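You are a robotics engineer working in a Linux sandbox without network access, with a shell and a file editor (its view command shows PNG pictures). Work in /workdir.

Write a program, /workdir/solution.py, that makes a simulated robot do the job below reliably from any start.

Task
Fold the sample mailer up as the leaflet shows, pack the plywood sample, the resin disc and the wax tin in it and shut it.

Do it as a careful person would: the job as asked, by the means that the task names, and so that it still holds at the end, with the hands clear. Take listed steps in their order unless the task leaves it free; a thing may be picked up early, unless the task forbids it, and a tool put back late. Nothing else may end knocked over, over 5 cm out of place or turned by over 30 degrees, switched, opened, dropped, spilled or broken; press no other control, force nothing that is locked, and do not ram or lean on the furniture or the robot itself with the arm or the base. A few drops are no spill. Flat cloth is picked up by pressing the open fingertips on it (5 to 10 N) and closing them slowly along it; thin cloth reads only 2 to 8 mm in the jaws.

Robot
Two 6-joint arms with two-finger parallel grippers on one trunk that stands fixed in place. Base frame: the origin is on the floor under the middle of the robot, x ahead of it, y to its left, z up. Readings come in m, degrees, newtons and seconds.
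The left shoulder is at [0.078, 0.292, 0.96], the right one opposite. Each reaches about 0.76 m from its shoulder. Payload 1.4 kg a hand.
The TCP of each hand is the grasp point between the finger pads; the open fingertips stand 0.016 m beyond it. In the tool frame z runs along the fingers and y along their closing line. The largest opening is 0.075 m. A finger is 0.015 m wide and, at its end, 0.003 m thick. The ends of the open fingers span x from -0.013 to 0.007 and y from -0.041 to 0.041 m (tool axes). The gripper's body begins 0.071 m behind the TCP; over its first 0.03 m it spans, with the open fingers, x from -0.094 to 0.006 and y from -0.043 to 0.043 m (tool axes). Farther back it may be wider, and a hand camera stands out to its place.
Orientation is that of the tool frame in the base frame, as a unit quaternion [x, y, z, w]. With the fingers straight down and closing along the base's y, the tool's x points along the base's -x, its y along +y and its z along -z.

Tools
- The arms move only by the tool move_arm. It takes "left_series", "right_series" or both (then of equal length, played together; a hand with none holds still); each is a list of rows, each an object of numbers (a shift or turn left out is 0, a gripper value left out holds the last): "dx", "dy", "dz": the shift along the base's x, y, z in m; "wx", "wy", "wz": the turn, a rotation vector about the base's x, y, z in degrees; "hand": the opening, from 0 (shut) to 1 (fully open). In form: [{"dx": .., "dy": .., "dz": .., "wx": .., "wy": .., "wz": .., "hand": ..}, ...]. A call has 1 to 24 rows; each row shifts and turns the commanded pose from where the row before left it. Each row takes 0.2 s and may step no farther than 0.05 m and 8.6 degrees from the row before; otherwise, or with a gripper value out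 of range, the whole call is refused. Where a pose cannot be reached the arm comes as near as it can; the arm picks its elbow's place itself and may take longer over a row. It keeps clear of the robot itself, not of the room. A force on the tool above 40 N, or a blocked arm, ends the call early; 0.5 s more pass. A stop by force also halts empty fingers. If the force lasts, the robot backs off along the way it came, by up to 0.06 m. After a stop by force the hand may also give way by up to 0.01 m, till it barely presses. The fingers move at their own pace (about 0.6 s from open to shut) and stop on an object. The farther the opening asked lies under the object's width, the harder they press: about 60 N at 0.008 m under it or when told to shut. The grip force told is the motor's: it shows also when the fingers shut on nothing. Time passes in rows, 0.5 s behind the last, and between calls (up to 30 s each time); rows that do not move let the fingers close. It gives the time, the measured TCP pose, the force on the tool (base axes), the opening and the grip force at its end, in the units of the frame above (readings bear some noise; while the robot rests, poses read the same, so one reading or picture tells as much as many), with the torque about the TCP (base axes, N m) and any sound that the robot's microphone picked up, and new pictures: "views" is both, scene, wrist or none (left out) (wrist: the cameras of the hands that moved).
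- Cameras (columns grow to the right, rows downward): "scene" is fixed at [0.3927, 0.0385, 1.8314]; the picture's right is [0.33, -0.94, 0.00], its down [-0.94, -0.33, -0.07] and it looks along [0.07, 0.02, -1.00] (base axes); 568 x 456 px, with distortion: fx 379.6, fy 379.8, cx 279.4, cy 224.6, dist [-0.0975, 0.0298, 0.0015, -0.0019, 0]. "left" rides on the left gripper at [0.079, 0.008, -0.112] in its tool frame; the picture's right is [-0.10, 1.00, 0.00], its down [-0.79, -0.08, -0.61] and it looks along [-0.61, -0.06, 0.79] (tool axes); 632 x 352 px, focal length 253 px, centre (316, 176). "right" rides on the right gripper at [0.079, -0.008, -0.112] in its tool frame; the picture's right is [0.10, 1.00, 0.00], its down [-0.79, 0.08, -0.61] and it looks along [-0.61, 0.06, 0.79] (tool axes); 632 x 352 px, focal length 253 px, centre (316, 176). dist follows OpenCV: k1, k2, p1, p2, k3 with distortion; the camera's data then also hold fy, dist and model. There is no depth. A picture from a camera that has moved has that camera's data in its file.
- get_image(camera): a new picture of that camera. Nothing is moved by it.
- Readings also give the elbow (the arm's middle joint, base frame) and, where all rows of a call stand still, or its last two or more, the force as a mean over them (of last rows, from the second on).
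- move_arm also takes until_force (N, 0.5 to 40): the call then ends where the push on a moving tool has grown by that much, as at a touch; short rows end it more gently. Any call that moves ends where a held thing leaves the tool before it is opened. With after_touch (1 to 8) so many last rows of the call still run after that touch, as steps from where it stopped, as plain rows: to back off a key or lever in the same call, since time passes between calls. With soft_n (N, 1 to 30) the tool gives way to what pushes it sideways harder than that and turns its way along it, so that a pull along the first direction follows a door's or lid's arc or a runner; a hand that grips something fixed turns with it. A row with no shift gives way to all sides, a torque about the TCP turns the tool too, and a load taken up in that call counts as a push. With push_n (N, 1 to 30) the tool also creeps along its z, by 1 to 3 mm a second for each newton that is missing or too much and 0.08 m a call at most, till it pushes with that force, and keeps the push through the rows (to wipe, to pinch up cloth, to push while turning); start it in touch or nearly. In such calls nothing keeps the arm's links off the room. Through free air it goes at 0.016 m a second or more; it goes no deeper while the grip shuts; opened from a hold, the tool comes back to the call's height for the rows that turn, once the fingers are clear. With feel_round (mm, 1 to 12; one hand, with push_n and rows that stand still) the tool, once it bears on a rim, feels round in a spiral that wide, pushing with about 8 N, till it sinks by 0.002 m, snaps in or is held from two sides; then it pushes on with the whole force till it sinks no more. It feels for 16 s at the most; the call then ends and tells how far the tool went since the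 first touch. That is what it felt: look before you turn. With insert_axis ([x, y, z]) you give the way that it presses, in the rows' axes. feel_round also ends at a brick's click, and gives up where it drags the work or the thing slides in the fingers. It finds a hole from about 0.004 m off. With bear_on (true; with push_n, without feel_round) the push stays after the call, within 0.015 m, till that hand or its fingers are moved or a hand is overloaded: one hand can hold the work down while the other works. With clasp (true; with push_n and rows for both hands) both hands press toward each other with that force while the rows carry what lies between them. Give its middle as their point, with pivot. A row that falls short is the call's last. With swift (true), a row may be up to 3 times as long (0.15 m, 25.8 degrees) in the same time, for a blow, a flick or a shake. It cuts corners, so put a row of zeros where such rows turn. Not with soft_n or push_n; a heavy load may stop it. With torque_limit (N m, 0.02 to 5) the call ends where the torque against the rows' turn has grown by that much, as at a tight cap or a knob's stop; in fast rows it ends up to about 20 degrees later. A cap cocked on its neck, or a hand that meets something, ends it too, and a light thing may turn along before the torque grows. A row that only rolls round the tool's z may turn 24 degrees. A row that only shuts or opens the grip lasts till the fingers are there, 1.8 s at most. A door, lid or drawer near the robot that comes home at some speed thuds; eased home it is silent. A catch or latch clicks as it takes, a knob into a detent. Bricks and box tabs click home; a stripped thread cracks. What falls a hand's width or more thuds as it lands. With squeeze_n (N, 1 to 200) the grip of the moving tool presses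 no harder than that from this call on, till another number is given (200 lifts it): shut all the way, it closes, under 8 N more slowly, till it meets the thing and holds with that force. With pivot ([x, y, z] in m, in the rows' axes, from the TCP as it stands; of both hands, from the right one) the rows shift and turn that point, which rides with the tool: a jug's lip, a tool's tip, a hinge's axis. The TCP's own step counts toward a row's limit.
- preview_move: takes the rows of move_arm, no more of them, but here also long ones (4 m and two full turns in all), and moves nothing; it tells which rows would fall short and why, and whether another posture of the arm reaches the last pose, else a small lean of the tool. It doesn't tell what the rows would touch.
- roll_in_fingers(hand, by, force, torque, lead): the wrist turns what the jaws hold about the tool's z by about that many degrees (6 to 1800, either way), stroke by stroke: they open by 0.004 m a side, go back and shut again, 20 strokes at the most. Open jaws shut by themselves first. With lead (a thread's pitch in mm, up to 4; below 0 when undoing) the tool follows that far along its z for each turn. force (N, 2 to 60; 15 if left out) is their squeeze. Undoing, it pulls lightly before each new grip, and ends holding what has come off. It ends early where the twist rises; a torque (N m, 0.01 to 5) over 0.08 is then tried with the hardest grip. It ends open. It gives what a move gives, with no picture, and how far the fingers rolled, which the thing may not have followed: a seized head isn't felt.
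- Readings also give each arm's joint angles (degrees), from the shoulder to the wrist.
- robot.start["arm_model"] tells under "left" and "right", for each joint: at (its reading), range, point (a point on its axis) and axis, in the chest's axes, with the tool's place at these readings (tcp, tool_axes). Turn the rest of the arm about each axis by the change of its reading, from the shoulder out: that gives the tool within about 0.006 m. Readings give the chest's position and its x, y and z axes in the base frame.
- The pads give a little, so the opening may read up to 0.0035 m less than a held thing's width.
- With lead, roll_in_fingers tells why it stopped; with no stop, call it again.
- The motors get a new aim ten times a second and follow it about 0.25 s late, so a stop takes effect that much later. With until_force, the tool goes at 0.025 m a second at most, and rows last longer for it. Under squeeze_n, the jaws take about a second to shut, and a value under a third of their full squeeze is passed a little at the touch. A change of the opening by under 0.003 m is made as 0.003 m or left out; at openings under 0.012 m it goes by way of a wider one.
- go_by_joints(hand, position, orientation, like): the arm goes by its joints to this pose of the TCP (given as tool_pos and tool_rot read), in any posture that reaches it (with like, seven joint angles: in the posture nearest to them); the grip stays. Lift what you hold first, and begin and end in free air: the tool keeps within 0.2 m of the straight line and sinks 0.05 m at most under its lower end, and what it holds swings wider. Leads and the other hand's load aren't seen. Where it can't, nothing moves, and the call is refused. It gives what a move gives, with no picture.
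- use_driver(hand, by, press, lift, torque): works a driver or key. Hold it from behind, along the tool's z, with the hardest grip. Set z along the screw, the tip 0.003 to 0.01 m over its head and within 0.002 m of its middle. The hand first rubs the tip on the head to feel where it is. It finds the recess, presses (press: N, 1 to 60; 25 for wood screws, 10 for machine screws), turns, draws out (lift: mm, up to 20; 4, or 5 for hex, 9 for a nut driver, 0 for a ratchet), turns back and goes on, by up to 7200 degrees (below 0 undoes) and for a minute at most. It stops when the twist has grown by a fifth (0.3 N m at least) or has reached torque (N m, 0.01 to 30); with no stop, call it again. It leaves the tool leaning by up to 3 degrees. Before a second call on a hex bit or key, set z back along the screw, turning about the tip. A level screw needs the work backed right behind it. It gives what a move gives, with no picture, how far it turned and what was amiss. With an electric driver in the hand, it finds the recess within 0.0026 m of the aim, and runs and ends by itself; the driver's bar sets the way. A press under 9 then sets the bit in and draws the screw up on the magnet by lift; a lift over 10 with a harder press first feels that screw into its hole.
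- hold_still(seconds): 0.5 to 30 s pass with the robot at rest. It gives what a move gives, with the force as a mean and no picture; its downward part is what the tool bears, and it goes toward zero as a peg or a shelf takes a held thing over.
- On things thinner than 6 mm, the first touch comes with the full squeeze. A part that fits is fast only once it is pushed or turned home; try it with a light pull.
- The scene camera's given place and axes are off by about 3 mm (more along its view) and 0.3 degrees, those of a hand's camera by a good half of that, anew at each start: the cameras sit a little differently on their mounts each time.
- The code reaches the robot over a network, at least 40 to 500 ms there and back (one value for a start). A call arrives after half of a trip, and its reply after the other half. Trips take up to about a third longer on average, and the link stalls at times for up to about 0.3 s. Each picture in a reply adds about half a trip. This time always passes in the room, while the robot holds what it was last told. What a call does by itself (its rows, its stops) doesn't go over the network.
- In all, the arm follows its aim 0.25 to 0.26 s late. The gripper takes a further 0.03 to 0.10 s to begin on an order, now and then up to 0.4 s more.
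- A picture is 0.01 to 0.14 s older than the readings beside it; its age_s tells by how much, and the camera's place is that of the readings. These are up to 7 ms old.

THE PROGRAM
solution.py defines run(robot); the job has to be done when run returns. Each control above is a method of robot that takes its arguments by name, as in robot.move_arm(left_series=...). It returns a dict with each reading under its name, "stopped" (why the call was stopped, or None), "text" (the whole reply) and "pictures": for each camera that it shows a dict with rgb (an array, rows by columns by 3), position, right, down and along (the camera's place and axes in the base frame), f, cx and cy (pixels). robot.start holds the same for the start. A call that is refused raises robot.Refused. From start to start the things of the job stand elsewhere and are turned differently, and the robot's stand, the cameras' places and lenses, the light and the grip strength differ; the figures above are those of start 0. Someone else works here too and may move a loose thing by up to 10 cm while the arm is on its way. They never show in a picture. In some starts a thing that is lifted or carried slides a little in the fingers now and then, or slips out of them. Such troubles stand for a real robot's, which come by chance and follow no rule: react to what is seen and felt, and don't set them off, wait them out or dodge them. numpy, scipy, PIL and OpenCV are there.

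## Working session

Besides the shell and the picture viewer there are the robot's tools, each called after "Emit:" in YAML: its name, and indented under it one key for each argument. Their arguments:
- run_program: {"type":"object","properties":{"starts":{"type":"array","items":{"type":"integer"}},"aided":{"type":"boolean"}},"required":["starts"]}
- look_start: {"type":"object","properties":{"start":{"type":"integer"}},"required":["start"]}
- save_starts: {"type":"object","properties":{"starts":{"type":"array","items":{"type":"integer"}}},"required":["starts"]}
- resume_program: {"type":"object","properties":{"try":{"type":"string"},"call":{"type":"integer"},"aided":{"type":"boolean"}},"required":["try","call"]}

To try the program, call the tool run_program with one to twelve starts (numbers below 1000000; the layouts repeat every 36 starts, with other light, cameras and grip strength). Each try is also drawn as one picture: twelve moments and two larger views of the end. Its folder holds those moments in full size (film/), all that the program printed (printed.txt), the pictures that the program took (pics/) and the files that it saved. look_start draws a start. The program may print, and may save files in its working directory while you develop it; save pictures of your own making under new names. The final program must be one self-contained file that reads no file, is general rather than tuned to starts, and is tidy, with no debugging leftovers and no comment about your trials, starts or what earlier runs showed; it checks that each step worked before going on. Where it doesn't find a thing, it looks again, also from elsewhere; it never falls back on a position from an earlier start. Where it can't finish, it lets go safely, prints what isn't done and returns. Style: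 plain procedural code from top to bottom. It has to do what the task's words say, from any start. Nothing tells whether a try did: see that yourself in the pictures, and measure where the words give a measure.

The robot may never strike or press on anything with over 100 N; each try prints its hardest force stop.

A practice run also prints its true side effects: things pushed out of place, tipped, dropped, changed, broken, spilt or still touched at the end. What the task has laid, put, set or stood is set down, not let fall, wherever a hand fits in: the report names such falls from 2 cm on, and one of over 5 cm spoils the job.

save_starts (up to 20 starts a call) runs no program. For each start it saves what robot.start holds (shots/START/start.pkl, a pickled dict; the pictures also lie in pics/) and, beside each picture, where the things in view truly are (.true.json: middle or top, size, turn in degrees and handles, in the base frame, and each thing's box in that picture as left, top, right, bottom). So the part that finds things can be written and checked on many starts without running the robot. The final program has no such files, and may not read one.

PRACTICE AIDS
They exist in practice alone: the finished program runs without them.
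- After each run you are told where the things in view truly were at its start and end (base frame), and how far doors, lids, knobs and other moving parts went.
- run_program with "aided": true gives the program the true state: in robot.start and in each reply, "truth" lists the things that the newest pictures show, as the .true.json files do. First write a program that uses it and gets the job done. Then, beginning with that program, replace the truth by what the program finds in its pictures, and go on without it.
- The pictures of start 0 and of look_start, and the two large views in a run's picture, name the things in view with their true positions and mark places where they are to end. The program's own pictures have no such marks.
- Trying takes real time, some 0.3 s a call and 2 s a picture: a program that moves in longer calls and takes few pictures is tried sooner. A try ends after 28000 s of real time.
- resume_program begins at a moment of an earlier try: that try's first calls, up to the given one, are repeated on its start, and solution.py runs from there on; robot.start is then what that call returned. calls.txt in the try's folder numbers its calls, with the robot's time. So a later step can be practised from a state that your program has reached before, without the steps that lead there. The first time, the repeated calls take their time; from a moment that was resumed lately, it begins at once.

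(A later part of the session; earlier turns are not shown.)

```bash
cd /workdir && wc -l src/*.py && cat build.sh && cat exp.py && ls runs | tail -20
```

```text
  160 src/a_model.py
  374 src/b_see.py
  189 src/c_move.py
  155 src/d_find.py
  327 src/e_arrange.py
  461 src/f_fold.py
  109 src/g_pack.py
  127 src/h_shut.py
   78 src/y_main.py
   91 src/z_debug.py
 2071 total
#!/bin/bash
# build.sh exp.py : development build
cd /workdir; cat src/[a-y]_*.py src/z_debug.py $1 > solution.py; python3 -m py_compile solution.py && date


def experiment(robot):
    _run(robot)
060_start20
060_start27
060_start35
061_start0
062_start0
063_start0
064_start0
065_start0
065_start11
065_start15
065_start16
065_start21
065_start24
065_start27
065_start3
065_start30
065_start35
065_start7
065_start9
066_start35
```

```bash
cd /workdir && cat src/a_model.py src/c_move.py
```

```text
import cv2
import numpy as np
from scipy.spatial.transform import Rotation

# Lengths are in mm and angles in degrees. The mailer's own frame has its origin on the table under the middle of
# the bottom panel, x along the box (left end negative), y towards the lid and z up.
TABLE = 740.0
CARD = 2.6
HANDS = ("left", "right")
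SIDE = {"left": 1, "right": -1}
OTHER = {"left": "right", "right": "left"}
DOWN = np.diag([-1.0, 1.0, -1.0])
TIP = np.array([1.0, 0.0, 14.0])
FINGER_END = np.array([[x, y, z] for z, xs, ys in ((14, (-5, 7), (0, 2.3)), (-12, (-25.6, 7.7), (0, 6.4)))
                       for x in xs for y in ys])
RANGE = np.array([[-148, 173], [-88, 118], [16, 175], [-88, 88], [2, 178], [-118, 118]], float)
S = {}


class Trouble(Exception):
    pass


def turn(vector):
    """Rotation matrix of a rotation vector."""
    angle = np.radians(np.sqrt(np.dot(vector, vector)))
    if angle < 1e-9:
        return np.eye(3)
    x, y, z = np.radians(vector) / angle
    k = np.array([[0, -z, y], [z, 0, -x], [-y, x, 0]])
    return np.eye(3) + np.sin(angle) * k + (1 - np.cos(angle)) * k @ k


def turn_between(a, b):
    return np.degrees(Rotation.from_matrix(b @ a.T).as_rotvec())


def wrap(angle):
    return (angle + 180) % 360 - 180


def sin(angle):
    return np.sin(np.radians(angle))


def cos(angle):
    return np.cos(np.radians(angle))


# ---------------------------------------------------------------- the arms

def forward(hand, q):
    """TCP position, tool axes, and a point and the axis of each joint."""
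    s = SIDE[hand]
    points = np.array([[60, 0, 919], [80, 0, 960], [80, 0, 1224], [325, 0, 1284], [325, 0, 1210], [325, 0, 1175],
                       [281, 0, 1043.7]]) + [0, 300 * s, 0]
    axes = np.array([[0, 0, -s], [0, 1, 0], [0, 1, 0], [0, 1, 0], [s, 0, 0], [0, 0, s]], float)
    tool = DOWN
    for j, angle in enumerate(q - np.array([0, 0, 90, 90, 90, 0])):
        r = turn(axes[j] * angle)
        points[j + 1:] = points[j] + (points[j + 1:] - points[j]) @ r.T
        axes[j + 1:] = axes[j + 1:] @ r.T
        tool = r @ tool
    return points[6], tool, points[:6], axes


def inverse(hand, position, tool):
    """Joint angles for a TCP pose; the elbow comes out under its range where the pose is too far away."""
    s = SIDE[hand]
    wrist = position - tool @ [44, 0, 166.3] - [60, 300 * s, 960]
    bearing = np.degrees(np.arctan2(wrist[1], wrist[0]))
    pitch, lean, roll = Rotation.from_matrix(turn([0, 0, -bearing]) @ tool @ DOWN).as_euler("YXZ", degrees=True)
    out, up = np.hypot(wrist[0], wrist[1]) + 74 * sin(pitch) - 20, wrist[2] + 74 * cos(pitch)
    bend = np.degrees(np.arccos(np.clip((out ** 2 + up ** 2 - 264 ** 2 - 252.24 ** 2) / (2 * 264 * 252.24), -1, 1)))
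    shoulder = np.degrees(np.arctan2(out, up) - np.arctan2(252.24 * sin(bend), 264 + 252.24 * cos(bend)))
    elbow = bend + 13.76
    return np.array([-s * bearing, shoulder, elbow, 180 + pitch - shoulder - elbow, 90 + s * lean, s * roll])


def hand_hulls(opening):
    """Convex pieces of the gripper, in the tool frame."""
    sections = [(14, -5, 2.3), (-12, -25.6, 6.4), (-60, -60, 24), (-71, -80, 24)]
    pieces = [np.array([[x, y, z] for x in (-94, 6) for y in (-45, 45) for z in (-71, -101)], float)]
    for s in (1, -1):
        for pair in (sections[:2], sections[1:]):
            pieces.append(np.array([[x, s * (opening / 2 + y), z] for z, back, thick in pair
                                    for x in (back, 6) for y in (0, thick)], float))
    return pieces


# ---------------------------------------------------------------- the mailer

def die_cut():
    """Each panel's parent, a point and the axis of its crease, and its outline when flat."""
    notch = [(-11 * cos(a), -104 + 11 * sin(a)) for a in range(0, 181, 30)]
    panels = {
        "bottom": (None, None, None, [(-98.2, -46.5), (98.2, -46.5), (98.2, 46.5), (-98.2, 46.5)]),
        "front": ("bottom", (0, -46.5), (-1, 0), [(-94.8, -104), *notch, (94.8, -104), (94.8, -46.5), (-94.8, -46.5)]),
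        "back": ("bottom", (0, 46.5), (1, 0), [(-94.8, 46.5), (94.8, 46.5), (94.8, 104.5), (-94.8, 104.5)]),
        "lid": ("back", (0, 104.5), (1, 0), [(-87, 104.5), (87, 104.5), (87, 194.3), (-87, 194.3)]),
        "flap": ("lid", (0, 194.3), (1, 0), [(-81, 194.3), (81, 194.3), (81, 226), (78, 236), (71, 243), (61, 246),
                                             (-61, 246), (-71, 243), (-78, 236), (-81, 226)])}
    ear = [(94.8, 50), (135.5, 50), (135.5, 87), (112, 102), (94.8, 102)]
    wing = [(87, 107), (100, 112), (113, 121), (126, 135), (135.5, 150), (135.5, 171), (87, 187)]
    for hand in HANDS:
        s = -SIDE[hand]
        for name, parent, crease, outline in [
                ("front ear", "front", 94.8, [(x, -y) for x, y in ear[::-1]]),
                ("back ear", "back", 94.8, ear),
                ("wing", "lid", 87, wing),
                ("outer", "bottom", 98.2, [(98.2, -47.5), (156.2, -47.5), (156.2, 47.5), (98.2, 47.5)]),
                ("top", hand + " outer", 156.2, [(156.2, -44), (163.1, -44), (163.1, 44), (156.2, 44)]),
                ("inner", hand + " top", 163.1, [(163.1, -43.5), (219, -41), (219, 41), (163.1, 43.5)])]:
            panels[hand + " " + name] = (parent, (s * crease, 0), (0, -s), [(s * x, y) for x, y in outline[::s]])
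    return {name: (parent, point and np.array([*point, CARD / 2]), axis and np.array([*axis, 0.0]),
                   np.array([[x, y, CARD / 2] for x, y in outline]))
            for name, (parent, point, axis, outline) in panels.items()}


PANELS = die_cut()
CREASES = list(PANELS)[1:]


def panel_frames(angles):
    """For each panel the turn and shift that take it from flat to folded, in the mailer's frame."""
    frames = {"bottom": (np.eye(3), np.zeros(3))}
    for name in CREASES:
        parent, point, axis, _ = PANELS[name]
        r, (above, shift) = turn(axis * angles.get(name, 0.0)), frames[parent]
        frames[name] = (above @ r, above @ (point - r @ point) + shift)
    return frames


def edge_samples():
    """Points along all panels' edges, the outward direction at each, and the panel's number."""
    points, normals, owners = [], [], []
    for k, (_, _, _, outline) in enumerate(PANELS.values()):
        for a, b in zip(outline, np.roll(outline, -1, 0)):
            length = np.linalg.norm(b - a)
            count = max(1, int(length / 4))
            for i in range(count):
                points.append(a + (b - a) * (i + 0.5) / count)
                normals.append(np.array([b[1] - a[1], a[0] - b[0], 0]) / length)
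                owners.append(k)
    return np.array(points), np.array(normals), np.array(owners)


def carried_by(crease):
    """Which panels move when this crease is bent."""
    names = {crease}
    for name in CREASES:
        if PANELS[name][0] in names:
            names.add(name)
    return np.array([name in names for name in PANELS])


EDGE, EDGE_NORMAL, EDGE_PANEL = edge_samples()
CARRIED = np.array([carried_by(name)[EDGE_PANEL] for name in CREASES])


# ---------------------------------------------------------------- moving
# A pose is (TCP position, tool axes, opening), truly, in the base frame.

def take(reply):
    S["reply"] = reply
    S["clicks"] += reply["text"].count("click")
    return reply


def command_for(hand, position, tool):
    """The pose to ask for so that the hand truly gets to this one."""
    q = inverse(hand, position, tool)
    return forward(hand, q - S["x"][OFFSETS[hand]])[:2]


def aimed(hand):
    """The true pose that the hand was last sent to."""
    position, tool, opening = S["sent"][hand]
    return (*forward(hand, inverse(hand, position, tool) + S["x"][OFFSETS[hand]])[:2], opening)


def margin(hand, pose):
    """Degrees left to the nearest joint limit at this pose."""
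    q = inverse(hand, pose[0], pose[1]) - S["x"][OFFSETS[hand]]
    return min((q - RANGE[:, 0]).min(), (RANGE[:, 1] - q).min())


def move(speed=150.0, **paths):
    """Takes one hand or both through their lists of poses, in step."""
    options = {key: paths.pop(key) for key in list(paths) if key not in HANDS}
    rows = {hand: [] for hand in paths}
    for k in range(max(len(path) for path in paths.values())):
        legs, count = {}, 1.0
        for hand, path in paths.items():
            position, tool, opening = path[min(k, len(path) - 1)]
            position, tool = command_for(hand, position, tool)
            shift, spin = position - S["sent"][hand][0], turn_between(S["sent"][hand][1], tool)
            count = max(count, np.linalg.norm(shift) / (0.2 * speed), np.linalg.norm(spin) / 8.4)
            legs[hand], S["sent"][hand] = (shift, spin, opening), (position, tool, opening)
        count = int(np.ceil(count - 1e-6))
        for hand, (shift, spin, opening) in legs.items():
            values = [*(shift / count / 1000), *(spin / count), min(1.0, opening / 75)]
            rows[hand] += [dict(zip(("dx", "dy", "dz", "wx", "wy", "wz", "hand"), map(float, values)))] * count
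    for first in range(0, max(len(series) for series in rows.values()), 24):
        reply = take(S["robot"].move_arm(**{hand + "_series": series[first:first + 24]
                                            for hand, series in rows.items()}, **options))
        if reply["stopped"] or "out of reach" in reply["text"]:
            for hand in HANDS:
                S["sent"][hand] = (*read_pose(hand), S["sent"][hand][2])
            return False
    return True


def shifted(pose, shift):
    return pose[0] + shift, pose[1], pose[2]


def press(hand, force, stiffness=6.0, reach=26.0):
    """Lowers a hand in small steps till it bears on something with this force; False if it meets nothing firm."""
    top, depth = aimed(hand), 0.0
    while depth < reach:
        missing = force - lift_force(hand)
        if missing < -4 or missing < 2 and true_arm(hand)[0][2] > top[0][2] - depth + 0.8:
            return True
        depth += np.clip(missing / stiffness, 1.0, 3.5)
        if not go(hand, shifted(top, [0, 0, -depth]), speed=40):
            break
    return False


def held(heading, lean=0.0, toward=0.0):
    """Tool axes: the camera looks along heading, and the hand leans from upright towards a direction."""
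    return turn([-lean * sin(toward), lean * cos(toward), 0]) @ turn([0, 0, heading]) @ DOWN


def at(hand, tip, tool, opening=0.0, finger=0):
    """A pose given in the mailer's frame as for the right hand, mirrored for the left.

    tip is the place of the middle between the fingertips, or, with finger, of the pad's end on that side."""
    position = np.array(tip, float) - tool @ (TIP + [0, finger * opening / 2, 0])
    if hand == "left":
        position, tool = position * [-1, 1, 1], np.diag([-1.0, 1, 1]) @ tool @ np.diag([1.0, -1, 1])
    r, origin = mailer_frame()
    return origin + r @ position, r @ tool, opening


def local(hand, pose, finger=0):
    """Where the fingertip is in this pose, in the terms of at()."""
    r, origin = mailer_frame()
    side = -SIDE[hand]
    return r.T @ (pose[0] + pose[1] @ (TIP + [0, side * finger * pose[2] / 2, 0]) - origin) * [side, 1, 1]


def tip_of(hand, finger=0):
    return local(hand, (*true_arm(hand)[:2], S["reply"][hand + "_opening"] * 1000), finger)


def balls(hand, pose):
    """The hand and forearm as balls: centre and radius."""
    position, tool, _ = pose
    _, _, points, axes = forward(hand, inverse(hand, position, tool))
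    local = np.array([[-3, 0, 0, 14], [-14, 0, -40, 26], [-20, 22, -86, 30], [-20, -22, -86, 30], [-68, 22, -86, 30],
                      [-68, -22, -86, 30], [-44, 0, -130, 40], [30, 0, -125, 18], [78, 0, -120, 22]], float)
    links = [[*points[4], 45], [*(points[3] + points[4]) / 2, 45], [*(points[4] + 60 * SIDE[hand] * axes[4]), 36]]
    links += [[*(points[3] + (points[2] - points[3]) * k / 5), 45] for k in range(6)]
    return np.vstack([np.c_[position + local[:, :3] @ tool.T, local[:, 3]], links])


def apart(a, b):
    return (np.linalg.norm(a[:, None, :3] - b[:, :3], axis=2) - a[:, 3:] - b[:, 3]).min()


def reachable(hand, pose):
    """Whether the arm gets to this pose with its joints off their limits and its wrist off the chest."""
    if margin(hand, pose) < 5:
        return False
    wrist = balls(hand, pose)[:12]
    beyond = np.maximum(0, np.c_[wrist[:, 0] - 168, abs(wrist[:, 1]) - 400, abs(wrist[:, 2] - 885) - 35])
    return (np.linalg.norm(beyond, axis=1) - wrist[:, 3]).min() > 25


def go(hand, *poses, speed=150.0, **options):
    return move(speed, **{hand: list(poses)}, **options)


def finger_skin(opening):
    """Points on the surface of both fingers, in the tool frame."""
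    z = np.arange(14, -60, -1.5)
    back, thick = (np.interp(-z, (-14, 12, 60), values) for values in ((-5, -25.6, -60), (2.3, 6.4, 24)))
    return np.vstack([np.c_[back + (7 - back) * a, s * (opening / 2 + thick * b), z]
                      for a in (0, 0.33, 0.67, 1) for b in (0, 1) for s in (1, -1)])


def against(hand, panel, spot, angles, tool, gap=0.0, opening=0.0, finger=0, level=False):
    """The pose in which a finger just touches a panel's outer face, its tip opposite a spot of the flat blank.

    As in at(), all is given as for the right hand. With level, the finger is not put lower than the spot."""
    r, shift = panel_frames(angles)[panel]
    away = -r[:, 2]
    if level and away[2] < 0:
        away = away * [1, 1, 0] / np.hypot(*away[:2])
    skin, ray = finger_skin(opening), r.T @ away
    skin = [*spot, 0] + (skin[finger * skin[:, 1] >= 0] - TIP - [0, finger * opening / 2, 0]) @ (r.T @ tool).T
    backs = -skin[:, 2] / ray[2]
    corners = cv2.convexHull(PANELS[panel][3][:, :2].astype(np.float32))[:, 0]
    runs, offsets = np.roll(corners, -1, 0) - corners, (skin + backs[:, None] * ray)[:, None, :2] - corners
    inside = (runs[:, 0] * offsets[..., 1] - runs[:, 1] * offsets[..., 0] >= 0).all(1)
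    return at(hand, r @ [*spot, 0] + shift + away * (backs[inside].max(initial=0) + gap), tool, opening, finger)


def hold(hand, spot, tool, force=22):
    """Presses the card down at a spot, and keeps pressing while the other hand works."""
    for _ in range(3):
        place = at(hand, (*spot, 6), tool)[0]
        go(hand, at(hand, (*spot, 70), tool))
        may_have_slid(1, 0.5)
        look(hand)
        if np.linalg.norm(at(hand, (*spot, 6), tool)[0] - place) < 10:
            break
        let_go(hand, 40)
    go(hand, at(hand, (*spot, 6), tool))
    if not (press(hand, force) or press(hand, force, 10)):
        raise Trouble(f"the {hand} hand cannot hold the mailer down")


def wait(seconds):
    take(S["robot"].hold_still(seconds=seconds))


def lift_force(hand):
    return S["reply"][hand + "_force"][2]


def let_go(hand, rise=50.0):
    go(hand, shifted(aimed(hand), [0, 0, rise]))


def follow(hand, poses, lead=(0, 0, 0), speed=120):
    """Takes a hand through these poses against a load: each aim leads its pose by what the hand trailed before.

    Returns False, at once, where the hand is blocked."""
    lead = np.array(lead, float)
    for pose in poses:
        arrived = go(hand, shifted(pose, lead), speed=speed) or "left the tool" in S["reply"]["text"]
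        miss = pose[0] - true_arm(hand)[0]
        if not arrived or miss[2] < -7:
            return False
        lead = np.clip(lead + 0.8 * miss, [-28, -28, -7], [28, 28, 10])
    return True
```

Emit:
run_program:
  starts: [27,21,35,0,3,7,15,24,30,12,5,18]
  aided: true

```text
start 27: the program ran to its end; ended at 1335 s after 1084 calls; force stops 0; side effects: none; picture: runs/067_start27/film.png
truly, at the start (base frame, m): sample mailer middle [0.358, 0.069, 0.741], turned 104.0 degrees; plywood sample middle [0.393, -0.27, 0.749], turned -3.0 degrees; sample mailer inside top [0.354, 0.068, 0.743], turned 104.0 degrees; resin disc middle [0.278, -0.392, 0.748], turned -107.0 degrees; wax tin middle [0.223, 0.306, 0.749], turned -46.0 degrees; sample mailer left back ear middle [0.314, -0.06, 0.741], turned to 0.0 degrees (shut 90.0, open 0.0); sample mailer left inner wall middle [0.404, -0.116, 0.741], turned to -0.0 degrees (shut 90.0, open 0.0); sample mailer left wall top middle [0.396, -0.086, 0.741], turned to -0.0 degrees (shut 90.0, open 0.0); sample mailer left lid wing middle [0.239, -0.071, 0.741], turned to 0.0 degrees (shut 90.0, open 0.0); sample mailer left outer wall middle [0.389, -0.055, 0.741], turned to -0.0 degrees (shut 90.0, open 0.0); sample mailer right back ear middle [0.258, 0.163, 0.741], turned to 0.0 degrees (shut 90.0, open 0.0); sample mailer right outer wall middle [0.327, 0.193, 0.741], turned to -0.0 degrees (shut 90.0, open 0.0); sample mailer left front ear middle [0.457, -0.025, 0.741], turned to -0.0 degrees (shut 90.0, open 0.0); sample mailer back wall middle [0.284, 0.051, 0.741], turned to -0.0 degrees (shut 90.0, open 0.0); sample mailer right wall top middle [0.319, 0.224, 0.741], turned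 to -0.0 degrees (shut 90.0, open 0.0); sample mailer lid middle [0.213, 0.033, 0.741], turned to -0.0 degrees (shut 90.0, open 0.0)
truly, at the end (base frame, m): sample mailer middle [0.431, 0.003, 0.741], turned -94.0 degrees; plywood sample middle [0.432, -0.049, 0.752], turned -93.0 degrees; sample mailer inside top [0.435, 0.002, 0.743], turned -94.0 degrees; resin disc middle [0.452, 0.057, 0.751], turned -25.0 degrees; wax tin middle [0.422, 0.012, 0.752], turned 7.0 degrees; sample mailer right wall top middle [0.425, -0.092, 0.8], turned to 90.1 degrees (shut 90.0, open 0.0); sample mailer left wall top middle [0.437, 0.098, 0.8], turned to 89.7 degrees (shut 90.0, open 0.0); sample mailer right outer wall middle [0.424, -0.096, 0.771], turned to 89.5 degrees (shut 90.0, open 0.0); sample mailer right lid wing middle [0.483, -0.084, 0.845], turned to 101.7 degrees (shut 90.0, open 0.0); sample mailer right inner wall middle [0.425, -0.089, 0.771], turned to 89.2 degrees (shut 90.0, open 0.0); sample mailer left outer wall middle [0.437, 0.101, 0.771], turned to 89.5 degrees (shut 90.0, open 0.0); sample mailer left inner wall middle [0.437, 0.094, 0.771], turned to 89.6 degrees (shut 90.0, open 0.0); sample mailer right back ear middle [0.461, -0.095, 0.774], turned to 89.2 degrees (shut 90.0, open 0.0); sample mailer left lid wing middle [0.493, 0.082, 0.845], turned to 101.3 degrees (shut 90.0, open 0.0); sample mailer left back ear middle [0.473, 0.095, 0.774], turned to 89.2 degrees (shut 90.0, open 0.0); sample mailer front wall middle [0.384, 0.006, 0.77], turned to 90.0 degrees (shut 90.0, open 0.0)
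truly, parts that move: sample mailer left back ear turns from 90 (shut) to 0 (open) degrees: 0 at the start, -1.1 to 148.2 on the way, 89.2 at the end; sample mailer left inner wall turns from 90 (shut) to 0 (open) degrees: -0 at the start, -1.2 to 112 on the way, 89.6 at the end; sample mailer left wall top turns from 90 (shut) to 0 (open) degrees: -0 at the start, -0.1 to 155.4 on the way, 89.7 at the end; sample mailer left lid wing turns from 90 (shut) to 0 (open) degrees: 0 at the start, 0 to 171.4 on the way, 101.3 at the end; sample mailer left outer wall turns from 90 (shut) to 0 (open) degrees: -0 at the start, -0.1 to 90.4 on the way, 89.5 at the end; sample mailer right back ear turns from 90 (shut) to 0 (open) degrees: 0 at the start, -5.1 to 156.3 on the way, 89.2 at the end; sample mailer right outer wall turns from 90 (shut) to 0 (open) degrees: -0 at the start, -0.2 to 90.4 on the way, 89.5 at the end; sample mailer left front ear turns from 90 (shut) to 0 (open) degrees: -0 at the start, -15.9 to 159.9 on the way, 89.4 at the end
Stopped because the flap does not stay bent. Not done: folding the wings and the flap; shutting the lid.

start 21: the program ran to its end; ended at 1056 s after 969 calls; force stops 0; side effects: none; picture: runs/067_start21/film.png
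truly, at the start (base frame, m): sample mailer middle [0.375, 0.155, 0.741], turned 88.0 degrees; plywood sample middle [0.468, -0.105, 0.749], turned -156.0 degrees; sample mailer inside top [0.371, 0.156, 0.743], turned 88.0 degrees; resin disc middle [0.535, -0.206, 0.748], turned 93.0 degrees; wax tin middle [0.272, 0.456, 0.749], turned 145.0 degrees; sample mailer back wall middle [0.299, 0.158, 0.741], turned to -0.0 degrees (shut 90.0, open 0.0); sample mailer lid middle [0.226, 0.161, 0.741], turned to -0.0 degrees (shut 90.0, open 0.0); sample mailer right back ear middle [0.305, 0.273, 0.741], turned to 0.0 degrees (shut 90.0, open 0.0); sample mailer right lid wing middle [0.23, 0.268, 0.741], turned to 0.0 degrees (shut 90.0, open 0.0); sample mailer tuck flap middle [0.155, 0.163, 0.741], turned to -0.0 degrees (shut 90.0, open 0.0); sample mailer right outer wall middle [0.379, 0.283, 0.741], turned to -0.0 degrees (shut 90.0, open 0.0); sample mailer left back ear middle [0.297, 0.043, 0.741], turned to 0.0 degrees (shut 90.0, open 0.0); sample mailer left lid wing middle [0.222, 0.053, 0.741], turned to 0.0 degrees (shut 90.0, open 0.0); sample mailer right wall top middle [0.381, 0.315, 0.741], turned to -0.0 degrees (shut 90.0, open 0.0); sample mailer front wall middle [0.45, 0.153, 0.741], turned to 0.0 degrees (shut 90.0, open 0.0); sample mailer left outer wall middle [0.371, 0.028, 0.741], turned to -0.0 degrees (shut 90.0, open 0.0)
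truly, at the end (base frame, m): sample mailer middle [0.423, 0.008, 0.741], turned -92.0 degrees; plywood sample middle [0.422, -0.044, 0.752], turned 90.0 degrees; sample mailer inside top [0.427, 0.008, 0.743], turned -92.0 degrees; resin disc middle [0.442, 0.07, 0.751], turned 15.0 degrees; wax tin middle [0.413, 0.019, 0.752], turned 179.0 degrees; sample mailer left wall top middle [0.427, 0.104, 0.799], turned to 93.0 degrees (shut 90.0, open 0.0); sample mailer left outer wall middle [0.427, 0.107, 0.771], turned to 89.5 degrees (shut 90.0, open 0.0); sample mailer left inner wall middle [0.427, 0.1, 0.771], turned to 86.3 degrees (shut 90.0, open 0.0); sample mailer left lid wing middle [0.488, 0.089, 0.844], turned to 101.9 degrees (shut 90.0, open 0.0); sample mailer left back ear middle [0.464, 0.102, 0.774], turned to 89.2 degrees (shut 90.0, open 0.0); sample mailer right wall top middle [0.42, -0.087, 0.799], turned to 93.3 degrees (shut 90.0, open 0.0); sample mailer right outer wall middle [0.42, -0.09, 0.771], turned to 89.5 degrees (shut 90.0, open 0.0); sample mailer right inner wall middle [0.42, -0.083, 0.771], turned to 86.0 degrees (shut 90.0, open 0.0); sample mailer right lid wing middle [0.481, -0.078, 0.845], turned to 97.1 degrees (shut 90.0, open 0.0); sample mailer right back ear middle [0.457, -0.088, 0.774], turned to 89.2 degrees (shut 90.0, open 0.0); sample mailer front wall middle [0.377, 0.01, 0.77], turned to 90.2 degrees (shut 90.0, open 0.0)
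truly, parts that move: sample mailer back wall turns from 90 (shut) to 0 (open) degrees: -0 at the start, -0.7 to 89.4 on the way, 69 at the end; sample mailer lid turns from 90 (shut) to 0 (open) degrees: -0 at the start, -0.2 to 15.3 on the way, 2.9 at the end; sample mailer right back ear turns from 90 (shut) to 0 (open) degrees: 0 at the start, -5 to 152.2 on the way, 89.2 at the end; sample mailer right lid wing turns from 90 (shut) to 0 (open) degrees: 0 at the start, -1.3 to 168.8 on the way, 97.1 at the end; sample mailer tuck flap turns from 90 (shut) to 0 (open) degrees: -0 at the start, -4.6 to 4 on the way, 0.8 at the end; sample mailer right outer wall turns from 90 (shut) to 0 (open) degrees: -0 at the start, -0.2 to 90.4 on the way, 89.5 at the end; sample mailer left back ear turns from 90 (shut) to 0 (open) degrees: 0 at the start, -1 to 150.2 on the way, 89.2 at the end; sample mailer left lid wing turns from 90 (shut) to 0 (open) degrees: 0 at the start, 0 to 172 on the way, 101.9 at the end
Stopped because the flap does not stay bent. Not done: folding the wings and the flap; shutting the lid.

start 35: the program ran to its end; ended at 615 s after 501 calls; force stops 1, the hardest at 40 N; side effects: sample box on the floor; picture: runs/067_start35/film.png
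truly, at the start (base frame, m): sample mailer middle [0.571, 0.182, 0.741], turned 110.0 degrees; plywood sample middle [0.702, -0.19, 0.749], turned -7.0 degrees; sample mailer inside top [0.567, 0.181, 0.743], turned 110.0 degrees; resin disc middle [0.579, -0.193, 0.748], turned -15.0 degrees; wax tin middle [0.532, 0.46, 0.749], turned 81.0 degrees; sample mailer right lid wing middle [0.394, 0.234, 0.741], turned to 0.0 degrees (shut 90.0, open 0.0); sample mailer tuck flap middle [0.364, 0.108, 0.741], turned to -0.0 degrees (shut 90.0, open 0.0); sample mailer lid middle [0.43, 0.132, 0.741], turned to -0.0 degrees (shut 90.0, open 0.0); sample mailer right back ear middle [0.463, 0.266, 0.741], turned to 0.0 degrees (shut 90.0, open 0.0); sample mailer back wall middle [0.5, 0.157, 0.741], turned to -0.0 degrees (shut 90.0, open 0.0); sample mailer right outer wall middle [0.528, 0.302, 0.741], turned to -0.0 degrees (shut 90.0, open 0.0); sample mailer right wall top middle [0.517, 0.333, 0.741], turned to -0.0 degrees (shut 90.0, open 0.0); sample mailer left lid wing middle [0.467, 0.031, 0.741], turned to 0.0 degrees (shut 90.0, open 0.0); sample mailer right inner wall middle [0.507, 0.363, 0.741], turned to -0.0 degrees (shut 90.0, open 0.0); sample mailer left back ear middle [0.54, 0.049, 0.741], turned to 0.0 degrees (shut 90.0, open 0.0); sample mailer right front ear middle [0.602, 0.316, 0.741], turned to -0.0 degrees (shut 90.0, open 0.0)
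truly, at the end (base frame, m): sample mailer middle [0.324, 0.026, 0.024], turned -86.0 degrees; plywood sample middle [0.534, -0.416, 0.749], turned -89.0 degrees; sample mailer inside top [0.319, 0.026, 0.024], turned -86.0 degrees; resin disc middle [0.416, -0.418, 0.748], turned -43.0 degrees; wax tin middle [0.532, 0.46, 0.749], turned 81.0 degrees
truly, parts that move: sample mailer right lid wing turns from 90 (shut) to 0 (open) degrees: 0 at the start, -0.1 to 31.2 on the way, 19.8 at the end; sample mailer tuck flap turns from 90 (shut) to 0 (open) degrees: -0 at the start, -0 to 15.3 on the way, 3.6 at the end; sample mailer lid turns from 90 (shut) to 0 (open) degrees: -0 at the start, -77.9 to 4.9 on the way, -47 at the end; sample mailer right back ear turns from 90 (shut) to 0 (open) degrees: 0 at the start, -15.8 to 10.6 on the way, 4.5 at the end; sample mailer back wall turns from 90 (shut) to 0 (open) degrees: -0 at the start, -6.8 to 9.3 on the way, -0.2 at the end; sample mailer right outer wall turns from 90 (shut) to 0 (open) degrees: -0 at the start, -0.5 to 3.7 on the way, -0.4 at the end; sample mailer right wall top turns from 90 (shut) to 0 (open) degrees: -0 at the start, -0.1 to 1.1 on the way, 0.7 at the end; sample mailer left lid wing turns from 90 (shut) to 0 (open) degrees: 0 at the start, -16.8 to 59.2 on the way, 13.8 at the end
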